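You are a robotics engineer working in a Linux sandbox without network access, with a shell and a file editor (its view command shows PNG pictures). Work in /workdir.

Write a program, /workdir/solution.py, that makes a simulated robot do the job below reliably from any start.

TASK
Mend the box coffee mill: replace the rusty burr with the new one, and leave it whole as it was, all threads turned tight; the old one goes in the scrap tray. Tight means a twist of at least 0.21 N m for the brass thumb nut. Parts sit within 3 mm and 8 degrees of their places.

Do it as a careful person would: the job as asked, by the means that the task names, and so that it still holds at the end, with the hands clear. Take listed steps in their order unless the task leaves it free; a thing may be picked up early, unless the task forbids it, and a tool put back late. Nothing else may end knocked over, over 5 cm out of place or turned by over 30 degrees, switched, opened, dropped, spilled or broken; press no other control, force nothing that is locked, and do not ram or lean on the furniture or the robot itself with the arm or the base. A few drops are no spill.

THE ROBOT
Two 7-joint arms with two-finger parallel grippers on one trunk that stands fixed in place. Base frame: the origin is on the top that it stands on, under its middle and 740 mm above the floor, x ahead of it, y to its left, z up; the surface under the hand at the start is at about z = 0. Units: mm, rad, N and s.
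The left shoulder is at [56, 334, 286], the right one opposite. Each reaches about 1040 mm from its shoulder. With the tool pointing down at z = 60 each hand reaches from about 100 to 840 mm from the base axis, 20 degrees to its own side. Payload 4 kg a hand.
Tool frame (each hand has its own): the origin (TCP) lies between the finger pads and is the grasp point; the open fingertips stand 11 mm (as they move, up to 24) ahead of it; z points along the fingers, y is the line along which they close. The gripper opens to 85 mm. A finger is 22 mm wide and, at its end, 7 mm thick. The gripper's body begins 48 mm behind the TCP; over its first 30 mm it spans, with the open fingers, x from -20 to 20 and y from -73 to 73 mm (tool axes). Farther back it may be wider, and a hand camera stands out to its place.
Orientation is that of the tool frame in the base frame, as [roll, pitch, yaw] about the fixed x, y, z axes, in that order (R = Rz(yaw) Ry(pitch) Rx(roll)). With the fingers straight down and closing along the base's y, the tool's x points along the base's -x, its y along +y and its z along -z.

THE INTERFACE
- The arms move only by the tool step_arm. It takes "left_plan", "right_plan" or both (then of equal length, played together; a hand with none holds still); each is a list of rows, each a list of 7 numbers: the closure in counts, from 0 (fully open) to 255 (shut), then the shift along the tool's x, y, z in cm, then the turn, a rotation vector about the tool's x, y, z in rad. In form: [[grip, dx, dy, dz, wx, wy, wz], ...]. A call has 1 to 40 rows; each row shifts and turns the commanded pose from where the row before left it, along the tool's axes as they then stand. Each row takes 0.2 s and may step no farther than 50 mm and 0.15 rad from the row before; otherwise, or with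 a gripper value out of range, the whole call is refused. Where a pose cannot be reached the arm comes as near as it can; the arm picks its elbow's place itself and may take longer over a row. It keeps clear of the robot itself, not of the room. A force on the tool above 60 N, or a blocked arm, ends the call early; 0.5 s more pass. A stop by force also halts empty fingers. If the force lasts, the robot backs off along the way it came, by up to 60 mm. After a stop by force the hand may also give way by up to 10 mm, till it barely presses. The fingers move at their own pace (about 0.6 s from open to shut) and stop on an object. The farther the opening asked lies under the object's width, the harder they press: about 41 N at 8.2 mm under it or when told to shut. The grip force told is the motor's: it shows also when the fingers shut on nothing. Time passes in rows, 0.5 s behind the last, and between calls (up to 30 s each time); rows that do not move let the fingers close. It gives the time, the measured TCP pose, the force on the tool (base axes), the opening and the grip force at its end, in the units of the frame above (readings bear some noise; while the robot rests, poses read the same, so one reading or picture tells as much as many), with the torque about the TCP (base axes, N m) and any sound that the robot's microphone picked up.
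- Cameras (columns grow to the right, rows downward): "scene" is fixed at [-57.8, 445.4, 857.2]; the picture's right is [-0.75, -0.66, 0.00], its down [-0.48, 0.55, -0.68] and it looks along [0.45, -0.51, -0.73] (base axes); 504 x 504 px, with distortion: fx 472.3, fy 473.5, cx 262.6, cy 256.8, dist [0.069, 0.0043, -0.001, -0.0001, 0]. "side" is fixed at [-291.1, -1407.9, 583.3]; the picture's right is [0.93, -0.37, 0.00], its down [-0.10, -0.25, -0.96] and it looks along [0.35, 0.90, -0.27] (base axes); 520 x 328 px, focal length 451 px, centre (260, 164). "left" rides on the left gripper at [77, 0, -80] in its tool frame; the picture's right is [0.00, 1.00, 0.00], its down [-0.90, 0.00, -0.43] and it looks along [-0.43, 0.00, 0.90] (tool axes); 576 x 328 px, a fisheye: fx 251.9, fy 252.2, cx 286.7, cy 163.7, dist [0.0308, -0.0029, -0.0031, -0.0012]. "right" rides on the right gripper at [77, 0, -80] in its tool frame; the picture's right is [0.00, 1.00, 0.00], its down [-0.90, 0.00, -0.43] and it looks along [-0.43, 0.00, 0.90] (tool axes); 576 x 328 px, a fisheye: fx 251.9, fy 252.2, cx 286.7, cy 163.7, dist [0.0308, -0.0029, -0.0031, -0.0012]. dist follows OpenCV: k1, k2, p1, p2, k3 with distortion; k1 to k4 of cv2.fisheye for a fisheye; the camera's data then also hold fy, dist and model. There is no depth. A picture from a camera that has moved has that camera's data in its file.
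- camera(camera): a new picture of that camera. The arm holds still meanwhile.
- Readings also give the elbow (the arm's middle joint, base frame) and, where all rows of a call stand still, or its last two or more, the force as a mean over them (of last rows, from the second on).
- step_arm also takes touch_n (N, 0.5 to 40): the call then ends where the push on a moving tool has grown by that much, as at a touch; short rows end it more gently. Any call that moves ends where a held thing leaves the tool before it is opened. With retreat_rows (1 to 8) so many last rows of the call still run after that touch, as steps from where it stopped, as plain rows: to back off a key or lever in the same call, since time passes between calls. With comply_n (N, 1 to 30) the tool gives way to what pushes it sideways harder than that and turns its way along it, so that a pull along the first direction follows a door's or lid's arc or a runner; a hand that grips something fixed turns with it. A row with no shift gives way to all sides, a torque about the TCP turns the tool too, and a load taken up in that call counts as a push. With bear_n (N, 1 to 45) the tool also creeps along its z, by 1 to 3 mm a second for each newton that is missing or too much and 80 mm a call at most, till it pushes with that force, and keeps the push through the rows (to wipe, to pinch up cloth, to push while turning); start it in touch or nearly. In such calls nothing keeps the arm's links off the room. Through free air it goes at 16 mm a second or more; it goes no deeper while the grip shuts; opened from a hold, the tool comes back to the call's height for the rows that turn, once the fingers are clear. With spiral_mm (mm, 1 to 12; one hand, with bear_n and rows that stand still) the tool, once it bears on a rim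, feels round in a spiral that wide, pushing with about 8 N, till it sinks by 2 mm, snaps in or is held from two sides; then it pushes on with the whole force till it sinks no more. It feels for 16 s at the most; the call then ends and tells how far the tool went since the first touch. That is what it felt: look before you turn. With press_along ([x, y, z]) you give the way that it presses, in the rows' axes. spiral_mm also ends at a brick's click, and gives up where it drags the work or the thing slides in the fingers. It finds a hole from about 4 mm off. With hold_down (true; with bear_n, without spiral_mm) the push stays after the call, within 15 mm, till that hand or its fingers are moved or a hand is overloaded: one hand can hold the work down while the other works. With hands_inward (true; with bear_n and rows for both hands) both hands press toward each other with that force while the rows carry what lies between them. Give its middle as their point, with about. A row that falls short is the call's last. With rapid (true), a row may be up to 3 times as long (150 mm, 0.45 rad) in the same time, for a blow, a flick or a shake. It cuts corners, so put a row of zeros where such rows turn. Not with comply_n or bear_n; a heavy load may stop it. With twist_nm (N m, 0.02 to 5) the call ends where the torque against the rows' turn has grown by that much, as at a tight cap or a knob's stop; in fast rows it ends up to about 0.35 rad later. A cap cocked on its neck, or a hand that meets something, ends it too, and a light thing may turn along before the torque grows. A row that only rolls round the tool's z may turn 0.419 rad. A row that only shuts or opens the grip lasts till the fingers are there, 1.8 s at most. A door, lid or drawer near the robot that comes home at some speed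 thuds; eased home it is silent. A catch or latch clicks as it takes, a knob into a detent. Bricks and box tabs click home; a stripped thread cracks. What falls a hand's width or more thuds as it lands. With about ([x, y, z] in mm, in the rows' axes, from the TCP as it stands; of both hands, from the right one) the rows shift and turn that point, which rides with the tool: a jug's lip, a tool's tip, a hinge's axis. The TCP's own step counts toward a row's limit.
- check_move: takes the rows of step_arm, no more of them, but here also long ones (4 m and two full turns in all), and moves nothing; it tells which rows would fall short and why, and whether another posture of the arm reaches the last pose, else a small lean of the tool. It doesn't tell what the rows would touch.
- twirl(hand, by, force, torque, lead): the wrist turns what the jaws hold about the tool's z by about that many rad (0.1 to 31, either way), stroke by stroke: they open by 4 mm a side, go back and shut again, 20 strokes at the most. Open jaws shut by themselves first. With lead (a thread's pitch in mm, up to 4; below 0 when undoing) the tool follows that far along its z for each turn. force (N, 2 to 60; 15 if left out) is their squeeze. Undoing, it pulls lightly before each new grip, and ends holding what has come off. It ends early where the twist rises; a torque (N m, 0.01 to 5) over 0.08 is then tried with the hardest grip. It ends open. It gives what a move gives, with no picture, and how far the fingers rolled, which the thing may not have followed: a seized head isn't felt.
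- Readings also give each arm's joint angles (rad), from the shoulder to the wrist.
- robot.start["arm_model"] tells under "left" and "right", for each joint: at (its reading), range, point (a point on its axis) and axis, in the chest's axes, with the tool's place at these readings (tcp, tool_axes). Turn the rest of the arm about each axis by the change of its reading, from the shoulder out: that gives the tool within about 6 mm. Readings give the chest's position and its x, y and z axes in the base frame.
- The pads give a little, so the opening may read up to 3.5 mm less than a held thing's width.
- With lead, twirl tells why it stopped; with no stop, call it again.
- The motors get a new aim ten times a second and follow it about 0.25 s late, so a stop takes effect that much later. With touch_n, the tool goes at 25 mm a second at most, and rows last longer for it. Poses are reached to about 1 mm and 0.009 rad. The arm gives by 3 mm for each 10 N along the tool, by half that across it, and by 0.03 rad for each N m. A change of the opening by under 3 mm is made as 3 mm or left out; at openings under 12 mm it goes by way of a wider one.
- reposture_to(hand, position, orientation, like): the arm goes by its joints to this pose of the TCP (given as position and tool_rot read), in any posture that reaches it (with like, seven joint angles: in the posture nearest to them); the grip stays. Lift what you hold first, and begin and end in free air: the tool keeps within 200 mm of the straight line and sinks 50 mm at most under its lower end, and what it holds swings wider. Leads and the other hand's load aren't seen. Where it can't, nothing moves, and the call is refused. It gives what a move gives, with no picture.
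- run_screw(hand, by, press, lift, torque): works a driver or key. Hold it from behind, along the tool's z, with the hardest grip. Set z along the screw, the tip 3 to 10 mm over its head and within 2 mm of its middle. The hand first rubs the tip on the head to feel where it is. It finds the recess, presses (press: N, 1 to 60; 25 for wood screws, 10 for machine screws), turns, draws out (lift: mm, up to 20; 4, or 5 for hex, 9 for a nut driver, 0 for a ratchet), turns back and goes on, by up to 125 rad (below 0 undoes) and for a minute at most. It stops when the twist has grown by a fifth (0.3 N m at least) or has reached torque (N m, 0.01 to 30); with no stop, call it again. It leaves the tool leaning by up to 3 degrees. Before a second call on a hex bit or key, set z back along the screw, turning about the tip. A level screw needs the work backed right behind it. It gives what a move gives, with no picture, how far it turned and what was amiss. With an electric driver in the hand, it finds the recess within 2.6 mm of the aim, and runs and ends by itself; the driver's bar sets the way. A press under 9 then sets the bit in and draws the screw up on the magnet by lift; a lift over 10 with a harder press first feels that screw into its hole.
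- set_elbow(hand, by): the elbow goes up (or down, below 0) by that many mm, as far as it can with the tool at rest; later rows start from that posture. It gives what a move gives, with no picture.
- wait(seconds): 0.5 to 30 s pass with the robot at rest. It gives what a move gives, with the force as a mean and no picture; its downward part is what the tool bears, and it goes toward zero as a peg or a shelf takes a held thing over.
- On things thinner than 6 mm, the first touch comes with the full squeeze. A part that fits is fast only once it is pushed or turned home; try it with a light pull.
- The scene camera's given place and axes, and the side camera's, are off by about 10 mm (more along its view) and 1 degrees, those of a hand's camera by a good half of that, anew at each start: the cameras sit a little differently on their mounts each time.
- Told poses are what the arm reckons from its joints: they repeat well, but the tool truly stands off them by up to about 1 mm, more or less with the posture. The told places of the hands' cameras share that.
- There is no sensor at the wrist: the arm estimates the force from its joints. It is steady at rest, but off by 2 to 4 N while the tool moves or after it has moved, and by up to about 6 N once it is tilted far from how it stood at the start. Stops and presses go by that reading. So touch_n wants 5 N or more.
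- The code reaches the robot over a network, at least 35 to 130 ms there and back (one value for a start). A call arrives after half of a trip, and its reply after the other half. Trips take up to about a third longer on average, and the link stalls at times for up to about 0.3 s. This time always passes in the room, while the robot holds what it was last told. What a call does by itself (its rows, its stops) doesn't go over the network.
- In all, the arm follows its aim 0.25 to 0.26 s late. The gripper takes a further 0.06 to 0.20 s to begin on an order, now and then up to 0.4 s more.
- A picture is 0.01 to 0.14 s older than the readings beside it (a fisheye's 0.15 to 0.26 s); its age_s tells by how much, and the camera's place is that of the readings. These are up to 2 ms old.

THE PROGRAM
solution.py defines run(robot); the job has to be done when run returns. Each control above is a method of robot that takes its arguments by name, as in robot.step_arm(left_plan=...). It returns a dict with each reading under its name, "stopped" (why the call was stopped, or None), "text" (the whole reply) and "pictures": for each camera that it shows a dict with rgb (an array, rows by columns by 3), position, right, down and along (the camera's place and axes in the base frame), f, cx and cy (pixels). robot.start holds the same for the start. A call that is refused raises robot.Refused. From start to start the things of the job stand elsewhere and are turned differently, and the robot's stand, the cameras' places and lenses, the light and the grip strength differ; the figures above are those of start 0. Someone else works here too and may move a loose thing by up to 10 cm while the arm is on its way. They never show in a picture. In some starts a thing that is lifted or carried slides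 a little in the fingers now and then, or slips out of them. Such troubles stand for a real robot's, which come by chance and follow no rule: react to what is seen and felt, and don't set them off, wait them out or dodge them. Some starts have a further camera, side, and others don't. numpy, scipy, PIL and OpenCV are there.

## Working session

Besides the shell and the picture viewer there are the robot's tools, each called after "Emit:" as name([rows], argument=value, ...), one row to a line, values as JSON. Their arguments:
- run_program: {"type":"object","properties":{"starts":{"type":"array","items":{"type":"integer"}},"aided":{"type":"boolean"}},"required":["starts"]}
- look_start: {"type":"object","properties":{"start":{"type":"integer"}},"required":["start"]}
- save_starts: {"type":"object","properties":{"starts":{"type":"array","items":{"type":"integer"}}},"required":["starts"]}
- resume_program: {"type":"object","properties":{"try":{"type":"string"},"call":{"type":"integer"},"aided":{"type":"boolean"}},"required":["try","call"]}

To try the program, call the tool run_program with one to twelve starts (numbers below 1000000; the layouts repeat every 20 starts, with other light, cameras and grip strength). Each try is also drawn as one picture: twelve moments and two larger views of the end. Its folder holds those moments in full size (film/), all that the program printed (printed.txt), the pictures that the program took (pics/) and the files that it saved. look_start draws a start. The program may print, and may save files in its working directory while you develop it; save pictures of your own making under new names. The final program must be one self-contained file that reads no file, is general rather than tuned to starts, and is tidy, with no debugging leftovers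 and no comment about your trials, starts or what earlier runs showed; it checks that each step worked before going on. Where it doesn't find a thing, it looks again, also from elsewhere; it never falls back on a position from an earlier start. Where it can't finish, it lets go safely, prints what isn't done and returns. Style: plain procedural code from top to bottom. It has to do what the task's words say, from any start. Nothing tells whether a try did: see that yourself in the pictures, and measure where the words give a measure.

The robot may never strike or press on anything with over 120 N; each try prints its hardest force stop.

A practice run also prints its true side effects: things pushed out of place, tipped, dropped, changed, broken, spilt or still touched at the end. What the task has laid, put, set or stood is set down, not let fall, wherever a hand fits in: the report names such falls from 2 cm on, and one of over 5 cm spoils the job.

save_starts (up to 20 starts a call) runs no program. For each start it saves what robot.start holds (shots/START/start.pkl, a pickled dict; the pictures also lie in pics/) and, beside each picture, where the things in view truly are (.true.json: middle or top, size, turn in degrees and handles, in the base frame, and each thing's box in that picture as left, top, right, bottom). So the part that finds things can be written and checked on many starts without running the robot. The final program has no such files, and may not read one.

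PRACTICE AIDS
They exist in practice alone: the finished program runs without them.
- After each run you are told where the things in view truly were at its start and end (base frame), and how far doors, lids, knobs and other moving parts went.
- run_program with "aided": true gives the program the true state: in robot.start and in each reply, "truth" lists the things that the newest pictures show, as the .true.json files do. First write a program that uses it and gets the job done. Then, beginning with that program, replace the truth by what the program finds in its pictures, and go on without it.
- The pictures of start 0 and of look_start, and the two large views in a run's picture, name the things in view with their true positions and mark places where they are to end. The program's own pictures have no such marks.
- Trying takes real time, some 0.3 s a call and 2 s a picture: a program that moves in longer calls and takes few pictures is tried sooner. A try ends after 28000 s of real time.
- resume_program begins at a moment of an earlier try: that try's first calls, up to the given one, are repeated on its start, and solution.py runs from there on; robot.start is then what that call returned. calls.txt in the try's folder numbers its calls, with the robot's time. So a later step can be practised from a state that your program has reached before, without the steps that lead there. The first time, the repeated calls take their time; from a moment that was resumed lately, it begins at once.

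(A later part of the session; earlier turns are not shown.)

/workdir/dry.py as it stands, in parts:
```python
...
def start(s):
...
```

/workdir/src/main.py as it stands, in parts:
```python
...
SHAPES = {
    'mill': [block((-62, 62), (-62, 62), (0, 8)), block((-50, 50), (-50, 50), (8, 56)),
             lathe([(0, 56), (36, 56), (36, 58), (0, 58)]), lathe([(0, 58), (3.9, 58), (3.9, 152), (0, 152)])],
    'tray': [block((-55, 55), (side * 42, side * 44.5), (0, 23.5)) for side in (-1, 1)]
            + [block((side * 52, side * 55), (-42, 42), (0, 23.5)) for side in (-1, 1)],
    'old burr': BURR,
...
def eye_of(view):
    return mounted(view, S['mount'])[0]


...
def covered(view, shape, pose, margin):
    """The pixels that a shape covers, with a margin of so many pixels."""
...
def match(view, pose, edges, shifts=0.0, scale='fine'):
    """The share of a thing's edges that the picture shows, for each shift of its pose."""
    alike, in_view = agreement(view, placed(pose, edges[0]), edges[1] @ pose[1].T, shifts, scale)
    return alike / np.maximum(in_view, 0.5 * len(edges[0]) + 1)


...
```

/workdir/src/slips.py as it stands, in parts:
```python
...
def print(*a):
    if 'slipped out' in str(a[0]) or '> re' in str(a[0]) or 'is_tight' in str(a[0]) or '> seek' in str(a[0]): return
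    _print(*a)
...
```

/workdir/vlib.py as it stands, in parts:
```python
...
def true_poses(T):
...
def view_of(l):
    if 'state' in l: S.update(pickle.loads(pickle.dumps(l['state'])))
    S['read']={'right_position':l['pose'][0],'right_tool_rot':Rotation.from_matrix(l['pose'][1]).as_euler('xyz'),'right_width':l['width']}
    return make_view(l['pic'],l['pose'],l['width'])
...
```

```bash
cd /workdir; sed -n '/^\[700|59\] > pick_up ring/,$p' runs/024_start2/trace.txt | grep -E '^\[[0-9]+\|' | sed 's/np.float64//g; s/np.int64//g; s/array//g; s/  */ /g' | cut -c1-260 | head -50; echo; sed -n '/> recover new burr/,/> slide_on new/p' runs/024_start24/trace.txt | grep -E '^\[[0-9]+\|' | sed 's/np.float64//g; s/np.int64//g; s/array//g; s/  */ /g' | cut -c1-200 | head -50
```

```text
[700|59] > pick_up ring
[700|59] > approach ring
[704|59] travel [ 420.8 -164.7 82.5] -70 44 J [ 2.3 -1.6 1.6 1.9 0.9 1.1 1. ]
[704|60] recognise ring True 0.86 err [1.2 0.1 0. ] tilt 0/0 h -28/-114
[704|60] < approach ring True
[708|60] descend True [-0.3 0.2 -0.6] [-1.6, 0.9, 1.9]
[710|60] seize ring True 54.1 43.4 [-1.7, 0.5, 2.1] yaw -70
[712|60] > slide_on ring
[712|61] check_grasp True 0.85 off [0.5 0.5 0.3] err [ 1.2 0.2 -0.6] tilt 0/0 h -28/-115
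[712|61] > line_up ring
[716|61] travel [347.5 75.1 200.2] -60 44 J [ 2.9 -1.3 1.5 1.8 0.8 0.9 0.7]
[716|62] check_grasp True 0.81 off [ 0.4 0.1 -0. ] err [ 0.9 0.3 -0.2] tilt 0/0 h -18/-105
[716|62] check_mill True 0.57 err [-0.1 1. 0. ] tilt 0/0 h 1/-89
[716|62] < line_up ring True
[724|62] lower -0.45 [-2.5, 2.7, -1.2] xy [-1. 0.6]
[728|63] check_mill True 0.89 err [-0.3 0.9 0. ] tilt 0/0 h 1/-89
[728|63] check_on_shaft ring True 0.97 err [1.2 0. 0. ] tilt 0/0 h -15/-105
[728|63] < slide_on ring True
[728|63] > pick_up hopper
[728|63] > approach hopper
[731|63] travel [419.7 -54.8 89. ] -90 0 J [ 3.1 -1. 1.9 1.8 1. 1.2 0.1]
[731|64] recognise hopper True 0.86 err [0.7 0.3 0. ] tilt 0/0 h -60/-89
[731|64] < approach hopper True
[737|64] descend True [-0.1 0.5 -0.5] [0.4, 2.1, 0.4]
[738|64] seize hopper True 80.0 36.8 [0.3, 1.7, 0.8] yaw -90
[740|64] > slide_on hopper
[740|65] check_grasp True 0.8 off [ 0.5 -0.4 1.6] err [0.8 0.2 0.9] tilt 0/0 h -61/-89
[740|65] > line_up hopper
[742|65] NOTE ['right hand out of reach, approached as far as the arm can: row 9 (row 9: joint 1 at its end (1 is at the shoulder); short by 5.0 mm and 0.0 rad)'] [407.9, -31.6, 205.2] 80.0 [0.2, 0.2, -1.2]
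[746|65] NOTE ['right hand out of reach, approached as far as the arm can: row 5 (row 5: joint 1 at its end (1 is at the shoulder); short by 30.0 mm and 0.0 rad)'] [405.8, -30.1, 230.8] 80.0 [-0.4, 0.5, -1.5]
[748|65] > untwist 
[751|65] NOTE ['right hand out of reach, approached as far as the arm can: row 2 (row 2: joint 1 at its end (1 is at the shoulder); short by 12.0 mm and 0.017 rad)'] [411.5, -37.2, 340.9] 80.0 [0.3, 1.1, -0.8]
[753|65] > touch_down 
[753|65] end real 1696

[308|22] > recover new burr
[309|22] > hunt new burr
[312|22] travel [231.9 69.7 315. ] -50 25 J [-0. 0.6 -1.4 1.6 0.3 1.1 0.9]
[312|23] strangers [[157.0, 165.0]]
[312|23] > look_round 
[322|23] travel [ 21.6 188.5 79. ] -190 45 J [ 1.8 1.1 -0.5 1.2 1. 1.7 -2.6]
[329|24] travel [189. 142.4 145. ] -100 0 J [ 0.7 1. -1.3 1.6 1. 1.3 -0.7]
[334|25] travel [179. 105.4 110. ] -250 0 J [ 1. 0.6 -0.5 1.8 0.4 0.8 -2.9]
[334|26] < look_round 3
[334|26] fit_anyhow new burr [157.4 164.6 25. ] 93.48 0.56 [160.1 164.6 20. ] tilt 6 h -75 true [[160.0, 162.0, 20.0], 0]
[334|26] > rescue new burr
[334|26] choose_grip new burr 1.0 (([160.1, 160.5, 35.2]), -90, 15, 36, 50)
[352|26] travel [160.1 160.5 85.2] -90 15 J [ 0.7 0.8 -1. 1.9 1.1 0.7 -0.7]
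[355|26] descend True [ 0.4 0.2 -0.1] [-0.3, -0.4, -0.7]
[356|26] seize new burr True 36.6 44.7 [0.1, -0.7, -0.3] yaw -90
[358|26] > stand_up new burr
[358|26] > touch_down 
[358|26] free_spot [181. 122.1 36. ] -90.0
[360|26] travel [181. 122.1 86. ] -90 10 J [ 0.6 0.8 -1. 1.9 1. 0.8 -0.6]
[363|26] lower -0.93 [-0.1, -1.4, 0.5] xy [ 0.9 -0.4]
[366|26] < rescue new burr True
[367|26] > hunt new burr
[370|26] travel [180.9 88.7 315. ] -90 25 J [ 0. 0.5 -1.7 1.9 0.6 0.9 -0.3]
[370|27] strangers [[180.0, 124.0]]
[370|27] > look_round 
[377|27] travel [ 44.3 148. 79. ] -190 45 J [ 1.7 1. -0.5 1.4 1. 1.6 -2.7]
[383|28] travel [175.6 118.6 145. ] -130 0 J [ 0.7 0.8 -1.1 1.7 0.8 1.2 -1.1]
[388|29] travel [201.6 64.8 110. ] -250 0 J [ 0.9 0.6 -0.5 1.9 0.4 0.8 -2.8]
[388|30] < look_round 3
[388|30] fit_anyhow new burr [180. 124. 25.] 100.25 0.59 [182.7 124.1 20. ] tilt 6 h -123 true [[181.0, 122.0, 20.0], 0]
[388|30] < approach new burr False
[388|30] > approach new burr
[409|30] travel [188.5 119. 84.5] -50 44 J [ 0.1 1.4 -1.5 2. 1.3 0.7 0.3]
[409|31] recognise new burr True 0.63 err [-0.5 0.2 0. ] tilt 0/0 h -5/-30
[409|31] < approach new burr True
[413|31] descend True [ 0.9 0. -0.7] [1.1, 0.5, 0.1]
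[415|31] seize new burr True 36.3 43.7 [1.2, 0.6, 0.3] yaw -50
[416|31] > slide_on new burr
```

```bash
cd /workdir; sed -n '/> pick_up nut/,/> tighten/p' runs/024_start9/trace.txt | grep -E '^\[[0-9]+\|' | sed 's/np.float64//g; s/np.int64//g; s/array//g; s/  */ /g' | cut -c1-230 | awk -F'[][|]' '$2>430' | head -90
```

```text
[432|38] travel [265.7 180.3 204.4] -89 0 J [ 0.9 0.7 -0.6 1.3 0.4 1.3 0.1]
[432|39] check_grasp True 0.7 off [ 0.6 0.2 -0.4] err [ 0.2 0.8 -0.6] tilt 0/0 h -90/-89
[432|39] check_mill True 0.83 err [-0.3 0.6 0. ] tilt 0/0 h 1/-89
[432|39] < line_up crank True
[437|39] lower -0.89 [-0.4, -1.7, -1.6] xy [0.2 0.2]
[440|40] check_mill True 0.68 err [-0.2 0.9 0. ] tilt 0/0 h 1/-89
[440|40] check_on_shaft crank True 0.72 err [0.1 0.9 0. ] tilt 0/1 h -89/-89
[440|40] < slide_on crank True
[440|40] > pick_up nut
[440|40] > approach nut
[444|40] travel [390.1 215.8 89. ] -90 0 J [ 0.8 1.1 -0.6 1. 0.5 1.2 0.3]
[444|41] recognise nut True 0.87 err [0.7 1.1 0. ] tilt 0/0 h -60/-62
[444|41] < approach nut True
[449|41] descend True [-0.1 -0.2 -0.6] [-1.3, 0.1, -2.5]
[451|41] seize nut False 44.4 0.1 [-1.4, 0.0, -2.5] yaw -90
[452|41] > approach nut
[454|41] travel [390.7 216.1 89. ] -110 0 J [ 0.8 1. -0.5 1. 0.5 1.2 -0. ]
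[454|42] recognise nut False err [-18.3 -81.9 0. ] tilt 0/0 h -60/-66
[454|42] > recover nut
[456|42] > hunt nut
[459|42] travel [378.4 182.3 315. ] -110 25 J [ 0.5 0.5 -0.8 1.4 0.4 1. -0.1]
[459|43] strangers [[409.0, 299.0]]
[459|43] > look_round 
[465|43] travel [367.9 288. 120. ] -40 25 J [ 0.6 1.3 -1.3 0.8 0.8 1.4 1.1]
[469|44] travel [420.5 340.3 120. ] -160 25 J [ 1. 1.1 -0.5 0.8 0.9 1.1 -1.2]
[472|45] travel [397.8 239.4 120. ] -190 25 J [ 1. 1. -0.4 1. 0.8 1.2 -1.8]
[472|46] < look_round 3
[472|46] fit_anyhow nut [409.3 299. 25. ] 133.55 0.83 [409.9 298.4 15.7] tilt 2 h 113 true [[409.0, 298.0, 17.0], 0]
[472|46] > rescue nut
[472|46] choose_grip nut 1.0 (([409.9, 298.2, 35.8]), -100, 15, 27, 41)
[488|46] travel [409.9 298.2 85.8] -100 15 J [ 0.7 1.2 -0.9 1. 0.9 1.1 -0.1]
[491|46] descend True [-0.1 -0.2 -0.2] [-0.7, -0.5, -2.0]
[492|46] seize nut True 28.0 41.9 [-0.9, -0.4, -1.7] yaw -100
[495|46] > stand_up nut
[495|46] > touch_down 
[495|46] free_spot [389.9 290.1 37.6] -100.0
[496|46] travel [389.9 290.1 87.6] -100 15 J [ 0.7 1.1 -0.9 1. 0.9 1.1 -0.1]
[500|46] lower -1.38 [-0.4, -2.6, -1.1] xy [-0.8 0.6]
[502|46] < rescue nut True
[503|46] > hunt nut
[506|46] travel [382.8 255.2 315. ] -100 25 J [ 0.5 0.8 -1.1 1.1 0.7 1.2 -0.1]
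[506|47] strangers [[389.0, 292.0]]
[506|47] > look_round 
[512|47] travel [378.8 254.4 145. ] -40 0 J [ 0.8 1.1 -0.9 0.8 0.7 1.4 1.1]
[516|48] travel [410.6 317.8 120. ] -130 25 J [ 0.9 1. -0.4 1.1 0.7 0.8 -0.6]
[519|49] travel [378.9 213.7 120. ] -160 25 J [ 1.1 0.8 -0.2 1.5 0.7 0.7 -1.3]
[519|50] < look_round 3
[519|50] fit_anyhow nut [388.8 291.8 25. ] 132.97 0.83 [389.5 291.1 15.7] tilt 2 h 104 true [[389.0, 291.0, 17.0], 0]
[519|50] > rescue nut
[519|50] choose_grip nut 1.0 (([389.5, 290.9, 35.8]), -80, 15, 27, 41)
[535|50] travel [389.5 290.9 85.8] -80 15 J [ 0.7 1.1 -0.8 1. 0.7 1.1 0.4]
[538|50] descend True [0.2 0.2 0.2] [-1.3, -2.0, -0.9]
[539|50] seize nut True 27.2 41.9 [-1.4, -1.5, -0.6] yaw -80
[542|50] > stand_up nut
[542|50] > touch_down 
[542|50] free_spot [390.2 290.4 37.5] -80.0
[543|50] travel [390.2 290.4 87.5] -80 15 J [ 0.7 1.1 -0.8 1. 0.7 1.1 0.4]
[547|50] lower -1.31 [-2.7, -1.9, -0.5] xy [0.1 0.6]
[549|50] < rescue nut True
[550|50] > hunt nut
[554|50] travel [396.2 255.1 315. ] -80 25 J [ 0.5 0.9 -1. 0.9 0.5 1.3 0.5]
[554|51] strangers [[390.0, 292.0]]
[554|51] > look_round 
[556|51] NOTE ['right hand out of reach, approached as far as the arm can: row 5 (row 5: joint 4 at its end (1 is at the shoulder); short by 1.0 mm and 0.087 rad)'] [396.0, 254.8, 315.0] 84.8 [-2.5, -1.7, -2.8]
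[562|51] NOTE ['right hand out of reach, approached as far as the arm can: row 5 (row 5: joint 4 at its end (1 is at the shoulder); short by 1.0 mm and 0.087 rad)'] [396.2, 254.9, 314.6] 84.8 [-2.0, -0.7, -2.1]
[565|51] > untwist 
[572|51] NOTE ['right hand out of reach, approached as far as the arm can: row 9 (row 9: joint 6 at its end (1 is at the shoulder); short by 6.0 mm and 0.017 rad)'] [369.3, 214.0, 359.0] 84.8 [-1.3, -0.8, -1.6]
[580|51] travel [411.7 317.7 120. ] -130 25 J [ 1.2 0.9 0.2 1.2 -0.1 0.7 -0.2]
[582|52] travel [379.9 213.6 120. ] -160 25 J [ 1.5 0.8 0.5 1.5 -0.1 0.6 -0.8]
[582|53] < look_round 2
[582|53] fit_anyhow nut [389.8 291.6 25. ] 90.41 0.82 [390.8 291. 15.6] tilt 2 h -14 true [[390.0, 290.0, 17.0], 0]
[582|53] > rescue nut
[582|53] choose_grip nut 1.0 (([390.6, 291.1, 35.7]), -20, -15, 27, 41)
[597|53] travel [390.6 291.1 85.7] -20 -15 J [ 1.2 1.2 -0.1 0.6 0.4 1.4 1.5]
[600|53] descend True [-0.4 0.5 0.1] [-1.1, -0.5, -0.7]
[601|53] seize nut True 27.6 41.7 [-0.6, -1.3, -0.2] yaw -20
[604|53] > stand_up nut
[604|53] > touch_down 
[604|53] free_spot [389.6 260.2 37.7] -20.0
[606|53] travel [389.6 260.2 87.7] -20 -15 J [ 1.1 1.1 -0.1 0.8 0.4 1.3 1.5]
[609|53] lower -1.73 [-2.1, -1.1, -1.1] xy [0.2 0.7]
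[612|53] < rescue nut True
[613|53] > hunt nut
[615|53] NOTE ['right hand out of reach, approached as far as the arm can: row 7 (row 7: joint 4 at its end (1 is at the shoulder); short by 19.0 mm and 0.0 rad)'] [389.5, 260.3, 295.9] 84.8 [-0.8, -0.4, -2.5]
[616|53] NOTE ['right hand out of reach, approached as far as the arm can: row 1 (row 1: joint 4 at its end (1 is at the shoulder); short by 16.0 mm and 0.0 rad)'] [389.5, 259.4, 298.7] 84.8 [-0.9, 0.0, -1.9]
[617|53] NOTE ['right hand out of reach, approached as far as the arm can: row 1 (row 1: joint 4 at its end (1 is at the shoulder); short by 15.0 mm and 0.0 rad)'] [389.3, 259.2, 301.3] 84.8 [-0.7, -0.5, -1.9]
[618|53] NOTE ['right hand out of reach, approached as far as the arm can: row 1 (row 1: joint 4 at its end (1 is at the shoulder); short by 11.0 mm and 0.017 rad)'] [388.8, 258.7, 303.5] 84.8 [-0.4, -0.7, -1.9]
[619|53] NOTE ['right hand out of reach, approached as far as the arm can: row 1 (row 1: joint 4 at its end (1 is at the shoulder); short by 10.0 mm and 0.0 rad)'] [389.3, 257.7, 304.6] 84.8 [-0.5, -0.5, -2.1]
[619|53] NOTE ['right hand out of reach, approached as far as the arm can: row 1 (row 1: joint 4 at its end (1 is at the shoulder); short by 9.0 mm and 0.017 rad)'] [388.7, 257.9, 305.7] 84.8 [-0.5, -0.4, -1.9]
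[619|53] > untwist 
```

```bash
cd /workdir; grep -n -i "refus\|reposture" runs/024_start2/calls.txt | head; grep -h "travel" runs/024_start25/trace.txt | sed 's/  */ /g' | cut -c1-110 | head -24; echo; for s in 24 25 15 16 1 2 6 7 9 11 13 18; do echo -n "$s: "; grep -h "travel" runs/024_start$s/trace.txt | python -c "
import sys,re
out=[]
for l in sys.stdin:
    J=[float(x) for x in l.split('J [')[1].strip(']\n').split()]
    if J[1]<0.05 or J[0]>2: out.append(l.split(']')[0][1:]+str(J[:2]))
print(out[:8])"; done
```

```text
3:3 10.6 s reposture_to
142:142 327.0 s reposture_to
159:159 380.1 s reposture_to
170:170 407.2 s reposture_to
[14|-1] travel [344.8 -29.3 315. ] -15 25 J [ 0.5 0.5 -0.1 1.3 -0.3 1.6 2.3]
[17|0] travel [310. 114. 315.] -90 25 J [ 0.9 0.2 -0. 1.6 -0.3 0.9 0.8]
[22|1] travel [275.2 9.3 315. ] -195 25 J [ 1.8 0.2 0.6 1.7 0.3 1.2 -1.6]
[26|2] travel [ 310. -236. 315.] -90 25 J [ 2.1 -1.1 0.8 2. 0.6 1.5 0.2]
[36|3] travel [314.9 50.8 245. ] 0 0 J [ 1.2 0.4 0.3 1.6 -0.1 1.2 2.3]
[40|4] travel [314.9 120.8 215. ] -90 40 J [ 1. 0.4 0.3 2.1 -1.3 0.6 1.9]
[43|5] travel [314.9 130.8 225. ] -90 0 J [ 1.5 0.6 0.7 1.3 -0.4 1.3 0.8]
[47|6] travel [314.9 130.8 215. ] -180 0 J [ 1.6 0.8 1.1 1.4 -0.7 1.4 -0.5]
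[57|7] travel [315.2 129.7 211. ] -290 0 J [ 1.7 1. 1.5 1.4 -1. 1.6 -2.3]
[166|8] travel [450.1 155.1 89.1] -29 0 J [ 0.5 1.1 -1. 1.1 0.9 1.3 1.3]
[176|9] travel [315.6 129.5 193.5] -90 0 J [ 0.6 0.8 -0.9 1.4 0.6 1.3 0.1]
[188|10] travel [390.5 4.9 85. ] -119 0 J [ 0.4 0.8 -0.7 1.7 0.6 0.9 -0.3]
[199|11] travel [315.2 128.7 204. ] -90 0 J [ 0.6 0.8 -0.9 1.3 0.6 1.3 0.1]
[211|12] travel [450.4 94.7 95.9] -90 0 J [ 0.4 1. -0.8 1.3 0.7 1.2 0.3]
[220|13] travel [315.2 129. 197. ] -90 0 J [ 0.6 0.8 -0.8 1.4 0.6 1.3 0.1]
[234|14] travel [315.3 259.6 89.6] -90 0 J [ 0.9 1.1 -0.8 1. 0.7 1.3 0.1]
[244|15] travel [317.3 125.9 190.5] -60 44 J [-0.1 1.1 -1.4 1.7 0.5 0.7 0.8]
[261|16] travel [257. 346.2 82. ] -60 44 J [ 0.5 1.3 -1.1 1.3 0.6 0.5 0.7]
[270|17] travel [318.8 122.5 192.5] -60 44 J [-0.1 1.1 -1.4 1.8 0.5 0.7 0.9]
[287|18] travel [ 358.6 -205. 83.3] -50 44 J [-0.8 1.4 -1.4 1.9 0.7 1.2 1.5]
[295|20] travel [259.2 -92.2 84.5] -60 44 J [-0.6 1.2 -1.3 2.3 0.8 0.6 1. ]
[306|22] travel [348.7 70.5 203.4] -60 44 J [-0.2 1.1 -1.5 1.7 0.6 0.8 0.9]
[320|24] travel [256.3 346.7 82.5] -60 44 J [ 0.5 1.3 -1.1 1.3 0.7 0.6 0.7]
[333|26] travel [346.4 74.4 200.8] -60 44 J [-0.2 1.1 -1.4 1.7 0.5 0.8 0.9]

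24: ['24|2[2.1, -1.1]']
25: ['26|2[2.1, -1.1]']
15: ['24|2[2.1, -1.1]']
16: ['24|2[2.1, -1.1]']
1: ['25|2[2.1, -1.1]']
2: ['26|2[2.0, -1.1]', '362|24[3.0, -1.0]', '426|27[2.0, -1.0]', '567|41[0.3, 0.0]', '640|51[1.9, -0.9]', '645|52[2.7, -1.0]', '649|53[3.0, -0.6]', '654|54[2.8, -0.3]']
6: ['26|2[2.1, -1.1]']
7: ['28|2[2.1, -1.1]']
9: ['25|2[2.1, -1.1]']
11: ['33|2[2.1, -1.1]', '38|3[3.1, -0.8]', '43|4[2.6, -0.5]']
13: ['26|2[2.1, -1.1]']
18: ['27|2[2.1, -1.1]']
```

```bash
cd /workdir; python - <<'E'
import pickle
s=pickle.load(open('shots/0/start.pkl','rb'))
m=s['arm_model']['right']
import pprint
for j in (m['joints'] if isinstance(m,dict) and 'joints' in m else m.items()): print(j)
E
tail -25 runs/024_start2/calls.txt | cut -c1-220
```

```text
('at', [0.12409, 0.38746, -0.58538, 1.41075, 0.21363, 1.40621, 2.43212])
('range', [[-3.05433, 3.05433], [-2.19911, 2.19911], [-3.05433, 3.05433], [0.03491, 2.53073], [-3.05433, 3.05433], [-2.04204, 2.04204], [-3.05433, 3.05433]])
('point', [[60.0, -330.0, -128.3], [60.7, -335.3, 0.0], [140.3, -331.8, 194.8], [215.3, -317.1, 390.9], [367.3, -178.2, 358.2], [446.5, -109.9, 340.9], [446.5, -109.8, 173.5]])
('axis', [[0.0, 0.0, 1.0], [-0.1238, 0.9923, 0.0], [-0.3749, -0.0468, -0.9259], [-0.6109, 0.7637, 0.2087], [-0.7482, -0.6431, 0.1633], [-0.6519, 0.7583, -0.0004], [-0.0007, -0.0001, 1.0]])
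('slides', [False, False, False, False, False, False, False])
('tcp', [446.6, -109.8, 31.4])
('tool_axes', [[-1.0, -0.0006, -0.0007], [-0.0006, 1.0, 0.0001], [0.0007, 0.0001, -1.0]])
260 716.2 s step_arm
261 716.3 s camera
262 718.9 s step_arm
263 724.0 s step_arm
264 725.0 s step_arm
265 726.0 s step_arm
266 727.5 s step_arm
267 727.6 s camera
268 731.1 s step_arm
269 731.2 s camera
270 734.0 s step_arm
271 736.8 s step_arm
272 737.8 s step_arm
273 739.5 s step_arm
274 739.6 s camera
275 742.5 s step_arm
276 743.4 s step_arm
277 744.4 s step_arm
278 746.0 s step_arm
279 746.9 s step_arm
280 747.9 s step_arm
281 749.7 s step_arm
282 750.7 s step_arm
283 751.7 s step_arm
284 752.7 s step_arm
```

```bash
cd /workdir; cat > t9.py <<'E'
from vlib import *
import re
ims=[]
for f in sorted(glob.glob('runs/024_start*/log.pkl'))+sorted(glob.glob('runs/022_start*/log.pkl')):
    L=pickle.load(open(f,'rb')); out={'old burr':[], 'new burr':[]}
    for i,l in enumerate(L):
        tag=l['tag']
        if not('burr' in tag): continue
        if 'state' not in l or l['state']['held']: continue
        if not any(k in tag for k in('approach','scrap','look_round')): continue
        v=view_of(l); P=true_poses(l['truth'])
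        for n in out:
            if n in P and P[n][0][2]<30 and np.linalg.norm(eye_of(v)-P[n][0])<260:
                m=covered(v,SHAPES[n],P[n],0)&(v['clear']>0)
                m=cv2.erode(m.astype(np.uint8),np.ones((5,5),np.uint8))>0
                if m.sum()>100: out[n].append((round(float(np.median(v['redness'][m])),2),round(float(np.median(v['blueness'][m])),2)))
    print(f[5:16],'old',out['old burr'][:4],'new',out['new burr'][:4])
E
OMP_NUM_THREADS=1 python t9.py
```

```text
024_start1/ old [(0.84, -0.02)] new [(0.22, 0.06), (0.27, 0.18)]
024_start11 old [(0.82, -0.01), (0.92, -0.04)] new [(0.17, 0.07), (0.3, 0.22)]
024_start13 old [(0.85, -0.02)] new [(0.28, 0.17), (0.29, 0.17)]
024_start15 old [(0.84, -0.04)] new [(0.19, 0.06), (0.28, 0.18)]
024_start16 old [(0.84, -0.02)] new [(0.29, 0.2)]
024_start18 old [(0.84, -0.02)] new [(0.2, 0.07), (0.28, 0.18)]
024_start2/ old [(0.8, -0.03), (0.82, -0.05), (0.85, -0.03), (0.85, -0.03)] new [(0.1, 0.01), (0.15, 0.01), (0.31, 0.02), (0.03, 0.0)]
024_start24 old [(0.84, -0.04)] new [(0.28, 0.17), (0.08, 0.02), (0.34, -0.03), (0.18, 0.06)]
024_start25 old [(0.83, -0.02)] new [(0.17, 0.09), (0.29, 0.19)]
024_start6/ old [(0.84, -0.02)] new [(0.14, 0.05), (0.26, 0.17)]
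024_start7/ old [(0.83, -0.02)] new [(0.22, 0.05), (0.29, 0.2)]
024_start9/ old [(0.83, -0.01)] new [(0.27, 0.19)]
022_start1/ old [(0.83, -0.02)] new [(0.23, 0.08), (0.27, 0.18)]
022_start17 old [(0.85, -0.04)] new [(0.22, 0.07), (0.29, 0.18)]
022_start20 old [(0.84, -0.04)] new [(0.17, 0.04), (0.27, 0.16)]
022_start22 old [(0.83, -0.05)] new [(0.27, 0.17)]
022_start23 old [(0.84, -0.04)] new [(0.13, 0.02), (0.28, 0.18)]
022_start24 old [] new []
022_start25 old [] new []
022_start27 old [(0.86, -0.03)] new [(0.21, 0.04), (0.28, 0.16)]
022_start28 old [(0.84, -0.04)] new [(0.19, 0.04), (0.3, 0.17)]
022_start30 old [(0.83, -0.03), (0.85, -0.05)] new [(0.09, 0.01), (0.3, 0.18)]
022_start33 old [(0.85, -0.04)] new [(0.28, 0.17)]
022_start38 old [(0.82, -0.01)] new [(0.15, 0.06), (0.27, 0.19)]
```

```bash
cd /workdir; grep -h "fit_anyhow" runs/02[0-4]_start*/trace.txt | sed 's/np.float64//g; s/  */ /g' | cut -d' ' -f3- | cut -c1-150 | python -c "
import sys,re,numpy as np
rows=[]
for l in sys.stdin:
    m=re.match(r'(.*?) \[(.*?)\] (.*?) \[(.*?)\] tilt (\d+) h (\S+) true \[\[(.*?)\], (\d+)',l)
    if not m: continue
    nums=[float(x) for x in m[3].split()]
    p=np.array(m[4].split(),float); t=np.array(m[7].split(','),float)
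    rows.append((nums[-1],nums[0],m[1],round(float(np.linalg.norm(p-t))),m[5],m[8],p.round()))
for r in sorted(rows,key=lambda r:-r[0]):
    if 0.33<r[0]<0.66: print(*r)
print(len(rows))
"
```

```text
0.65 39.82 nut 1 90 90 [334. 131. 113.]
0.65 66.49 nut 1 132 130 [239. 114.  26.]
0.65 100.41 nut 2 91 90 [422.  74.  20.]
0.64 47.11 nut 2 16 42 [270. -92.  26.]
0.63 48.0 nut 2 129 131 [233. 115.  27.]
0.62 44.85 nut 1 86 89 [334. 131. 114.]
0.62 37.65 nut 1 57 125 [285. 186. 110.]
0.62 49.47 nut 2 131 131 [230. 115.  27.]
0.62 58.73 nut 2 127 130 [245. 113.  28.]
0.61 50.17 nut 2 129 131 [235. 114.  28.]
0.61 24.07 new burr 159 6 0 [ 275. -176.   25.]
0.6 43.94 nut 1 90 91 [334. 131. 114.]
0.6 56.03 nut 0 90 91 [438. -50.  30.]
0.6 38.62 nut 1 90 89 [334.  37. 115.]
0.6 52.98 nut 2 106 75 [270. -92.  30.]
0.59 100.25 new burr 3 6 0 [183. 124.  20.]
0.58 54.54 nut 0 92 89 [438. -50.  30.]
0.56 93.48 new burr 3 6 0 [160. 165.  20.]
0.52 78.53 new burr 2 3 0 [208. -30.  20.]
0.5 22.55 nut 196 37 29 [335. 105. 118.]
0.49 37.77 nut 33 109 41 [ 244. -130.   25.]
0.49 40.04 nut 34 109 41 [ 244. -130.   27.]
0.48 38.77 nut 34 108 41 [ 244. -130.   25.]
0.46 110.74 crank 3 11 3 [266. 214. 150.]
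0.46 34.55 nut 33 108 41 [ 245. -130.   25.]
0.46 38.32 new burr 2 1 0 [206. -32.  21.]
0.46 24.48 new burr 151 5 0 [ 272. -169.   22.]
0.43 14.0 nut 203 24 29 [327. 102. 120.]
0.43 30.67 nut 264 125 29 [279. 146. 143.]
0.42 28.34 nut 153 90 90 [ 394. -218.   21.]
0.41 13.61 nut 110 45 180 [332. 224. 109.]
0.4 22.54 nut 269 89 29 [ 393. -165.   19.]
0.4 6.81 nut 205 74 151 [276. 137.  77.]
0.4 24.58 nut 179 113 131 [264. -63.  20.]
0.39 21.39 nut 172 90 42 [ 333. -253.   23.]
0.38 46.16 crank 247 90 4 [ 336. -101.   21.]
0.38 17.56 new burr 155 7 0 [ 273. -174.   32.]
0.34 4.6 nut 679 69 90 [326.  87.  75.]
0.34 10.74 nut 373 90 90 [ 296. -202.   21.]
110
```

```bash
cd /workdir; ./tr 024_start13 "> slide_on new burr" 40; echo; for s in 6 7 9; do ./tr 024_start$s "> slide_on new burr" 12 | grep -E "check_grasp|lower|NOTE"; done; grep is_tight runs/024_start18/trace.txt runs/024_start13/trace.txt runs/024_start24/trace.txt runs/024_start1/trace.txt| cut -c1-700
```

```text
[301|21] > slide_on new burr
[301|22] check_grasp True 0.55 off [ 1.1 -1. -0.3] err [-0.1 -1.4 -0.3] tilt 5/0 h 0/-174
[301|22] > line_up new burr
[305|23] check_grasp False 0.56 off [ 1. -1.6 -0.3] err [ 0.1 -2.1 -1.2] tilt 6/0 h -10/176
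[305|23] < line_up new burr False
[305|23] > touch_down 
[312|23] lower -2.63 [0.5, 1.9, 1.8] xy [-0.6 1.2]
[314|24] recognise new burr True 0.65 err [-1.2 0.1 0. ] tilt 0/0 h -11/176
[314|24] < slide_on new burr False
[316|25] recognise new burr True 0.59 err [-0.8 -0.3 0. ] tilt 0/0 h -11/176
[321|25] descend True [ 0.6 0.1 -0.6] [0.4, 1.4, 2.0]
[322|25] seize new burr True 35.7 35.5 [1.3, 2.1, 1.1] yaw -50
[324|25] > slide_on new burr
[324|26] check_grasp True 0.58 off [ 0.6 -0.9 -0.3] err [ 0.2 -1. -0.6] tilt 5/0 h -12/175
[324|26] > line_up new burr
[328|27] check_grasp True 0.55 off [ 0.5 -0.9 -0.4] err [-0.1 -2. -1.5] tilt 5/0 h -22/165
[328|27] < line_up new burr True
[334|27] lower 91.62 [0.7, 0.9, 2.5] xy [ 0.2 -0. ]
[343|27] NOTE ['the right tool went since the first touch: [0.2, -1.1, -78.9]'] [268.9, 122.9, 105.1] 35.7 [0.1, 1.3, 2.8]
[345|27] lower -1.16 [1.2, 0.1, 2.7] xy [0. 0.6]
[347|28] check_on_shaft new burr True 0.52 err [-1.5 -0.8 0. ] tilt 0/0 h -22/165
[347|28] < slide_on new burr True
[351|29] recognise ring True 0.85 err [-1.2 -0.3 0. ] tilt 0/0 h 90/-89
[355|29] descend True [-0.2 0.2 -0.8] [0.5, 1.1, 2.3]
[356|29] seize ring True 56.1 30.7 [0.0, 3.0, 2.2] yaw -60
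[358|29] > slide_on ring
[358|30] check_grasp True 0.86 off [ 0.3 -0.2 -0.6] err [-1.1 0.3 -0.9] tilt 0/0 h 90/-89
[358|30] > line_up ring
[363|31] check_grasp True 0.79 off [-0.1 -0.2 -1.6] err [-1.4 0.3 -1. ] tilt 0/0 h 90/-89
[363|31] < line_up ring True
[371|31] lower -1.26 [0.9, -0.1, -0.2] xy [-1.1 1.3]
[374|32] check_on_shaft ring True 0.94 err [-1.1 -0.3 0. ] tilt 0/0 h 91/-89
[374|32] < slide_on ring True
[378|33] recognise hopper True 0.87 err [-0.2 0.4 0. ] tilt 0/0 h 60/-89
[384|33] descend True [-0.3 0.9 -0.5] [-0.5, -1.3, -0.1]
[385|33] seize hopper True 80.0 31.5 [-0.3, -0.9, 0.5] yaw -90
[387|33] > slide_on hopper
[387|34] check_grasp True 0.82 off [-0. -1.1 0.2] err [-0.1 0.4 -0.3] tilt 0/0 h 61/-89
[387|34] > line_up hopper
[391|35] check_grasp True 0.79 off [-0.1 -1.1 0.2] err [-0.7 0.2 0.4] tilt 0/0 h 62/-89

[302|22] check_grasp True 0.54 off [ 1.7 -1.2 -1.7] err [ 2.1 -1.8 -2.5] tilt 5/0 h 3/160
[307|23] check_grasp True 0.53 off [ 1.4 -1.4 -1.3] err [ 1.2 -2. -1. ] tilt 5/0 h -8/150
[312|23] lower 91.09 [-0.5, -1.8, -1.8] xy [0.5 0.4]
[321|23] NOTE ['the right tool went since the first touch: [0.3, -2.8, -79.8]'] [269.0, 172.4, 104.9] 36.9 [0.7, -2.4, -2.1]
[322|23] lower -1.64 [-1.2, -2.7, 7.2] xy [0.2 1. ]
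[299|22] check_grasp True 0.62 off [ 1.5 0.2 -2.7] err [ 2.4 0.3 -2.9] tilt 4/0 h -1/-136
[304|23] check_grasp True 0.54 off [ 0.8 -0.1 -2.2] err [ 1.2 -0.7 -2. ] tilt 4/0 h -60/165
[308|23] lower 90.5 [2.3, -0.3, 2.6] xy [ 1.1 -0. ]
[317|23] NOTE ['the right tool went since the first touch: [0.4, -1.0, -80.0]'] [269.3, 72.3, 105.2] 35.6 [1.7, 0.0, 4.0]
[319|23] lower -2.13 [1.7, 0.6, 4.6] xy [-0. 0.2]
[312|22] check_grasp True 0.58 off [1. 0.6 0.2] err [ 1.4 1.2 -0.6] tilt 3/0 h -1/-14
[318|23] check_grasp True 0.68 off [ 0.5 -0.2 0.6] err [ 1.5 -1. 0.1] tilt 4/0 h -81/-95
[323|23] lower 92.37 [-1.1, -3.1, -2.7] xy [0.5 0.1]
[331|23] NOTE ['the right tool went since the first touch: [0.3, -1.5, -79.7]'] [269.6, 172.7, 104.5] 36.8 [-2.1, -2.2, -1.2]
[333|23] lower 0.08 [-2.4, -3.1, -0.3] xy [0.1 0.5]
runs/024_start18/trace.txt:[555|43] is_tight  False [4, 4, 1, -16, 7, 15, 27, 29, 18, 18, 15, 15, 18, -7, -3, 9, 11, 17, 15, -1, -4, 4, -5, 4, 5, 8, -3, 18, 31, 36, 41, 22, 35, 40, 33, 27, 8, 17, 28, 5, 25]
runs/024_start18/trace.txt:[601|43] is_tight  True [4, 4, 1, -16, 7, 15, 27, 29, 18, 18, 15, 15, 18, -7, -3, 9, 11, 17, 15, -1, -4, 4, -5, 4, 5, 8, -3, 18, 31, 36, 41, 22, 35, 40, 33, 27, 8, 17, 28, 5, 25, 12, 48, 40, 28, 35, 55, 53, 29, 27, 24, 42, 26, 16, 8, 39, 21, 11, 7, 26, 18, 16, 21, 18, 41, 45, 27, 29, 18, 48, 43, 25, 44, 22, 49, 40, 26, 20, 6, 42, 32, 27, 10, 60, 42, 21]
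runs/024_start13/trace.txt:[591|47] is_tight  True [-2, -9, -11, -18, -14, -12, -12, -19, -5, -3, -1, 0, -10, -14, -8, -14, -24, -10, -6, 3, -4, -14, -14, -17, -4, 9, 6, 4, 6, 25, 30, 44, 28, 15, 10, 13, 44, 17, 37, 22, -1, 21]
runs/024_start24/trace.txt:[673|53] is_tight  True [-4, -7, -21, -6, -17, -1, -16, -10, -17, -37, -20, -28, -11, -14, -8, -5, -7, -17, -21, -15, -16, -16, -21, -30, -24, 2, -4, -7, -14, -5, 7, 14, 32, 27, 21, 12, 7, 7, 37, 23]
runs/024_start1/trace.txt:[567|43] is_tight  True [7, -3, -1, 4, 5, 4, -1, -4, -2, 3, 6, 1, -2, 10, 13, 5, -2, 8, 6, 6, 1, -3, 8, 16, 5, 18, 20, 16, 33, 31, 45, 50, 30, 21, 39, 44, 65, 40, 34, 38, 33]
```

```bash
cd /workdir; for s in 24 25 15 16 1 6 7 9 11 13 18; do echo -n "$s "; grep "seize nut True" runs/024_start$s/trace.txt | tail -1 | cut -c1-80; done; sed -n '/> tighten_nut/,$p' runs/024_start18/trace.txt | grep -E "roll|bear" | sed 's/  */ /g' | cut -c1-120 | awk 'NR<12 || NR%2==0'; cat tq.py | head -30; cat src/exp_t.py
```

```text
24 [540|51] seize nut True 28.1 44.4 [-0.8, -1.0, 0.4] yaw -90
25 [428|41] seize nut True 28.0 30.5 [1.5, -1.7, 0.4] yaw -90
15 [433|41] seize nut True 27.7 35.9 [-0.1, 1.9, 1.9] yaw -90
16 [430|41] seize nut True 28.1 36.4 [-0.5, 1.2, -0.3] yaw -90
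1 [433|41] seize nut True 28.1 31.0 [-2.1, -0.2, 0.9] yaw -90
6 [435|41] seize nut True 27.9 33.4 [-1.2, -1.0, -0.4] yaw -90
7 [431|41] seize nut True 27.7 32.6 [0.1, 0.7, 1.2] yaw -90
9 [664|58] seize nut True 27.6 42.1 [-0.7, 0.6, -1.7] yaw -110
11 [460|41] seize nut True 27.9 43.7 [0.0, 0.7, 0.9] yaw -90
13 [456|45] seize nut True 27.9 31.6 [-0.3, -0.7, -1.3] yaw -90
18 [423|41] seize nut True 27.9 36.0 [-2.8, 0.7, 0.1] yaw -90
[448|43] roll -5.61 True z 154.2 [-0.9, 0.0, -0.5] [0.05, -0.12, 0.03] 2.0
[456|43] roll 5.6 True z 153.4 [-1.0, -4.9, -1.0] [-0.06, -0.52, -0.08] -2.26
[463|43] roll -5.6 True z 153.1 [-2.0, -0.6, -0.6] [0.06, -0.27, 0.03] 1.98
[471|43] roll 5.6 True z 152.3 [0.3, -1.9, 1.0] [0.02, -0.1, -0.04] -2.3
[478|43] roll -5.6 True z 152.7 [-0.5, -0.4, -1.2] [0.12, -0.04, 0.01] 1.93
[486|43] roll 5.6 True z 151.4 [-1.1, 0.1, -1.0] [-0.13, -0.16, -0.08] -2.3
[494|43] roll -5.6 True z 151.6 [-2.2, 0.0, -0.4] [0.04, -0.36, -0.13] 1.96
[503|43] roll 5.6 True z 150.5 [0.8, -2.6, 0.3] [-0.05, -0.05, -0.09] -2.26
[510|43] roll -5.6 True z 150.6 [-0.2, 0.7, -0.4] [-0.13, 0.13, 0.11] 1.95
[518|43] roll 5.6 True z 149.3 [1.2, -1.4, -1.6] [0.01, 0.11, -0.04] -2.25
[525|43] roll -5.6 True z 148.8 [-1.7, 0.7, 0.6] [-0.05, -0.26, 0.13] 1.94
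[528|43] bear 4 0.0 [-2.2, -1.2, 8.0]
[529|43] roll 0.1 True z 148.7 [-0.6, -1.2, 7.7] [-0.14, 0.03, 0.29] 1.67
[531|43] roll 0.1 True z 148.7 [-2.0, -1.0, 7.4] [-0.2, -0.11, 0.18] 1.49
[532|43] roll 0.2 True z 148.6 [-0.8, -2.4, 7.7] [0.03, 0.03, 0.15] 1.22
[534|43] roll 0.2 True z 148.5 [-2.2, -1.0, 6.2] [-0.23, -0.1, -0.07] 0.86
[535|43] roll 0.2 True z 148.5 [-1.1, -4.1, 6.8] [0.08, 0.02, 0.09] 0.51
[537|43] roll 0.2 True z 148.4 [-2.7, -2.8, 5.5] [0.08, -0.19, 0.17] 0.16
[538|43] roll 0.2 True z 148.3 [-2.2, -2.5, 5.5] [0.11, -0.06, -0.01] -0.19
[540|43] roll 0.2 True z 148.2 [-2.3, -1.3, 5.8] [-0.11, -0.25, 0.04] -0.54
[542|43] roll 0.2 True z 148.2 [-1.5, -1.5, 5.1] [0.06, -0.02, 0.04] -0.88
[543|43] roll 0.2 True z 148.1 [-1.2, -0.9, 4.7] [-0.17, -0.09, 0.08] -1.23
[545|43] roll 0.2 True z 148.0 [-0.6, -2.2, 4.8] [0.05, 0.1, 0.18] -1.58
[546|43] roll 0.1 True z 148.0 [-0.6, -1.2, 6.1] [-0.09, 0.01, 0.36] -1.83
[548|43] roll 0.1 True z 148.0 [-0.1, -0.9, 5.2] [-0.12, 0.12, 0.22] -2.0
[549|43] roll 0.1 True z 148.0 [-1.9, -1.3, 4.9] [-0.08, -0.24, 0.4] -2.16
[551|43] roll 0.1 True z 147.5 [-2.4, -0.4, 4.4] [0.13, -0.16, 0.27] -2.35
[552|43] roll 0.1 True z 147.3 [-0.9, -0.8, 3.6] [0.01, 0.02, 0.17] -2.53
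[554|43] roll 0.2 True z 146.7 [-2.4, -1.3, 4.1] [-0.21, -0.36, 0.05] -2.87
[564|43] roll -5.7 True z 148.3 [-1.6, 0.3, -1.0] [-0.1, -0.21, 0.04] 1.9
[568|43] roll 0.2 True z 148.2 [-0.1, 0.1, 6.3] [-0.17, -0.19, 0.48] 1.72
[570|43] roll 0.1 True z 147.5 [0.1, -1.3, 6.1] [-0.05, -0.03, 0.28] 1.52
[571|43] roll 0.1 True z 146.8 [-0.7, -2.0, 6.2] [-0.03, -0.03, 0.55] 1.35
[573|43] roll 0.1 True z 146.2 [-3.2, -0.1, 6.5] [-0.33, -0.42, 0.29] 1.17
[574|43] roll 0.1 True z 146.1 [-1.2, -2.3, 3.9] [-0.02, -0.23, 0.24] 0.98
[576|43] roll 0.1 True z 145.4 [-1.4, -2.2, 5.1] [0.0, -0.1, 0.26] 0.72
[577|43] roll 0.1 True z 145.0 [-1.0, -0.7, 3.2] [-0.04, -0.17, 0.08] 0.52
[579|43] roll 0.1 True z 144.7 [-0.3, 0.3, 2.3] [-0.03, -0.06, 0.21] 0.26
[580|43] roll 0.1 True z 144.1 [-0.6, -0.1, 2.6] [-0.03, -0.01, 0.07] 0.08
[582|43] roll 0.2 True z 144.1 [0.4, 1.9, 0.1] [0.04, 0.02, 0.18] -0.27
[583|43] roll 0.2 True z 143.9 [0.1, 0.4, -0.5] [0.08, 0.01, 0.21] -0.61
[585|43] roll 0.2 True z 144.1 [-1.3, -0.4, -0.9] [0.06, -0.09, 0.41] -0.96
[586|43] roll 0.1 True z 144.0 [-1.8, -0.3, -0.5] [-0.01, -0.27, 0.27] -1.13
[588|43] roll 0.1 True z 143.8 [-0.6, 0.9, -0.8] [-0.12, -0.17, 0.18] -1.3
[590|43] roll 0.1 True z 143.6 [-0.8, -1.1, -0.6] [0.05, 0.06, 0.43] -1.57
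[591|43] roll 0.1 True z 143.7 [-0.8, -0.6, 0.4] [0.04, 0.02, 0.44] -1.74
[593|43] roll 0.1 True z 143.6 [-1.2, 0.0, 0.0] [0.01, -0.28, 0.49] -1.91
[594|43] roll 0.1 True z 143.6 [-1.3, -0.9, 0.0] [0.07, -0.19, 0.26] -2.07
[596|43] roll 0.1 True z 143.8 [-0.7, 0.1, 0.0] [0.03, -0.02, 0.06] -2.26
[597|43] roll 0.1 True z 143.8 [-0.3, 1.3, -1.4] [-0.11, 0.07, 0.32] -2.52
[599|43] roll 0.1 True z 143.8 [-1.8, 0.7, -1.5] [-0.26, 0.05, 0.1] -2.69
[600|43] roll 0.1 True z 143.7 [0.1, 1.7, -0.3] [-0.24, 0.07, 0.42] -2.92
import re,sys
for d in sys.argv[1:]:
    t=open(d+'/trace.txt').read()
    if '> tighten_nut' not in t: continue
    un=[l for l in t[:t.index('> pick_up')].split('\n') if 'roll  -5.6' in l]
    t=t[t.index('> start_nut'):]
    out=[];tot=0
    for l in t.split('\n'):
        m=re.search(r'roll  (\S+) (\w+) z (\S+) \[(.*?)\] \[(.*?)\] (\S+)',l)
        if m:
            a=float(m[1]); z=eval(m[5])[2]
            if a>5: out.append('[S%s %.2f z%s]'%('' if m[2]=='True' else '!',z,m[3]))
            elif 0<a<0.3: out.append('%d%s'%(round(z*100),'' if a>0.1 else "'"))
        elif 'bear  4' in l: out.append('|bear|')
    print(d[-7:],len(un),' '.join(out))

def experiment(robot):
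    S.update(robot=robot, read=robot.start, mount=np.zeros(6), at={}, held=None, opening=19, fixes=0, headings={})
    p,a=tool_pose(); S['aim']=(p-3*UP,a)
    S.update(yaw=wrap(heading(a[:, 1]) - 90), lean=0.0)
    def rep(tag,pic=True):
        r=S['read']; tr={}
        if pic: tr={t['name']:t for t in robot.camera(camera='right').get('truth') or []}
        g=lambda n:(tr[n]['yaw'] if n in tr else None)
        print(tag,'t %.1f hand %.1f tz %.2f fz %.1f w %.1f ff %.0f'%(r['clock'],heading(tool_pose()[1][:,1]),r['right_torque'][2],r['right_contact_force'][2],r['right_width'],r['right_finger_force']),'nut',g('brass thumb nut'),'mill',g('box mill body'),'crank',g('crank handle'),r['stopped'] or '')
    roll(3.9); rep('run')
    set_opening(38); roll(-2.5); set_opening(19); rep('regrip')
    for i in range(22):
        roll(0.06); rep('step')
    for i in range(3):
        S['read']=robot.wait(seconds=1); rep('wait',i==2)
    set_opening(38); rep('open')
    set_opening(19); rep('shut')
    for i in range(10):
        roll(-0.06); rep('back')
    set_opening(38); rep('open')
    r=S['read']=robot.twirl(hand='right',by=3,force=40,torque=0.3,lead=1.2); print(r['text'][-400:]); rep('twirl')
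    S['aim']=tool_pose()
    set_opening(19); rep('shut')
    for i in range(8):
        roll(-0.06); rep('back')
    set_opening(38); rep('open')
_run=experiment
```

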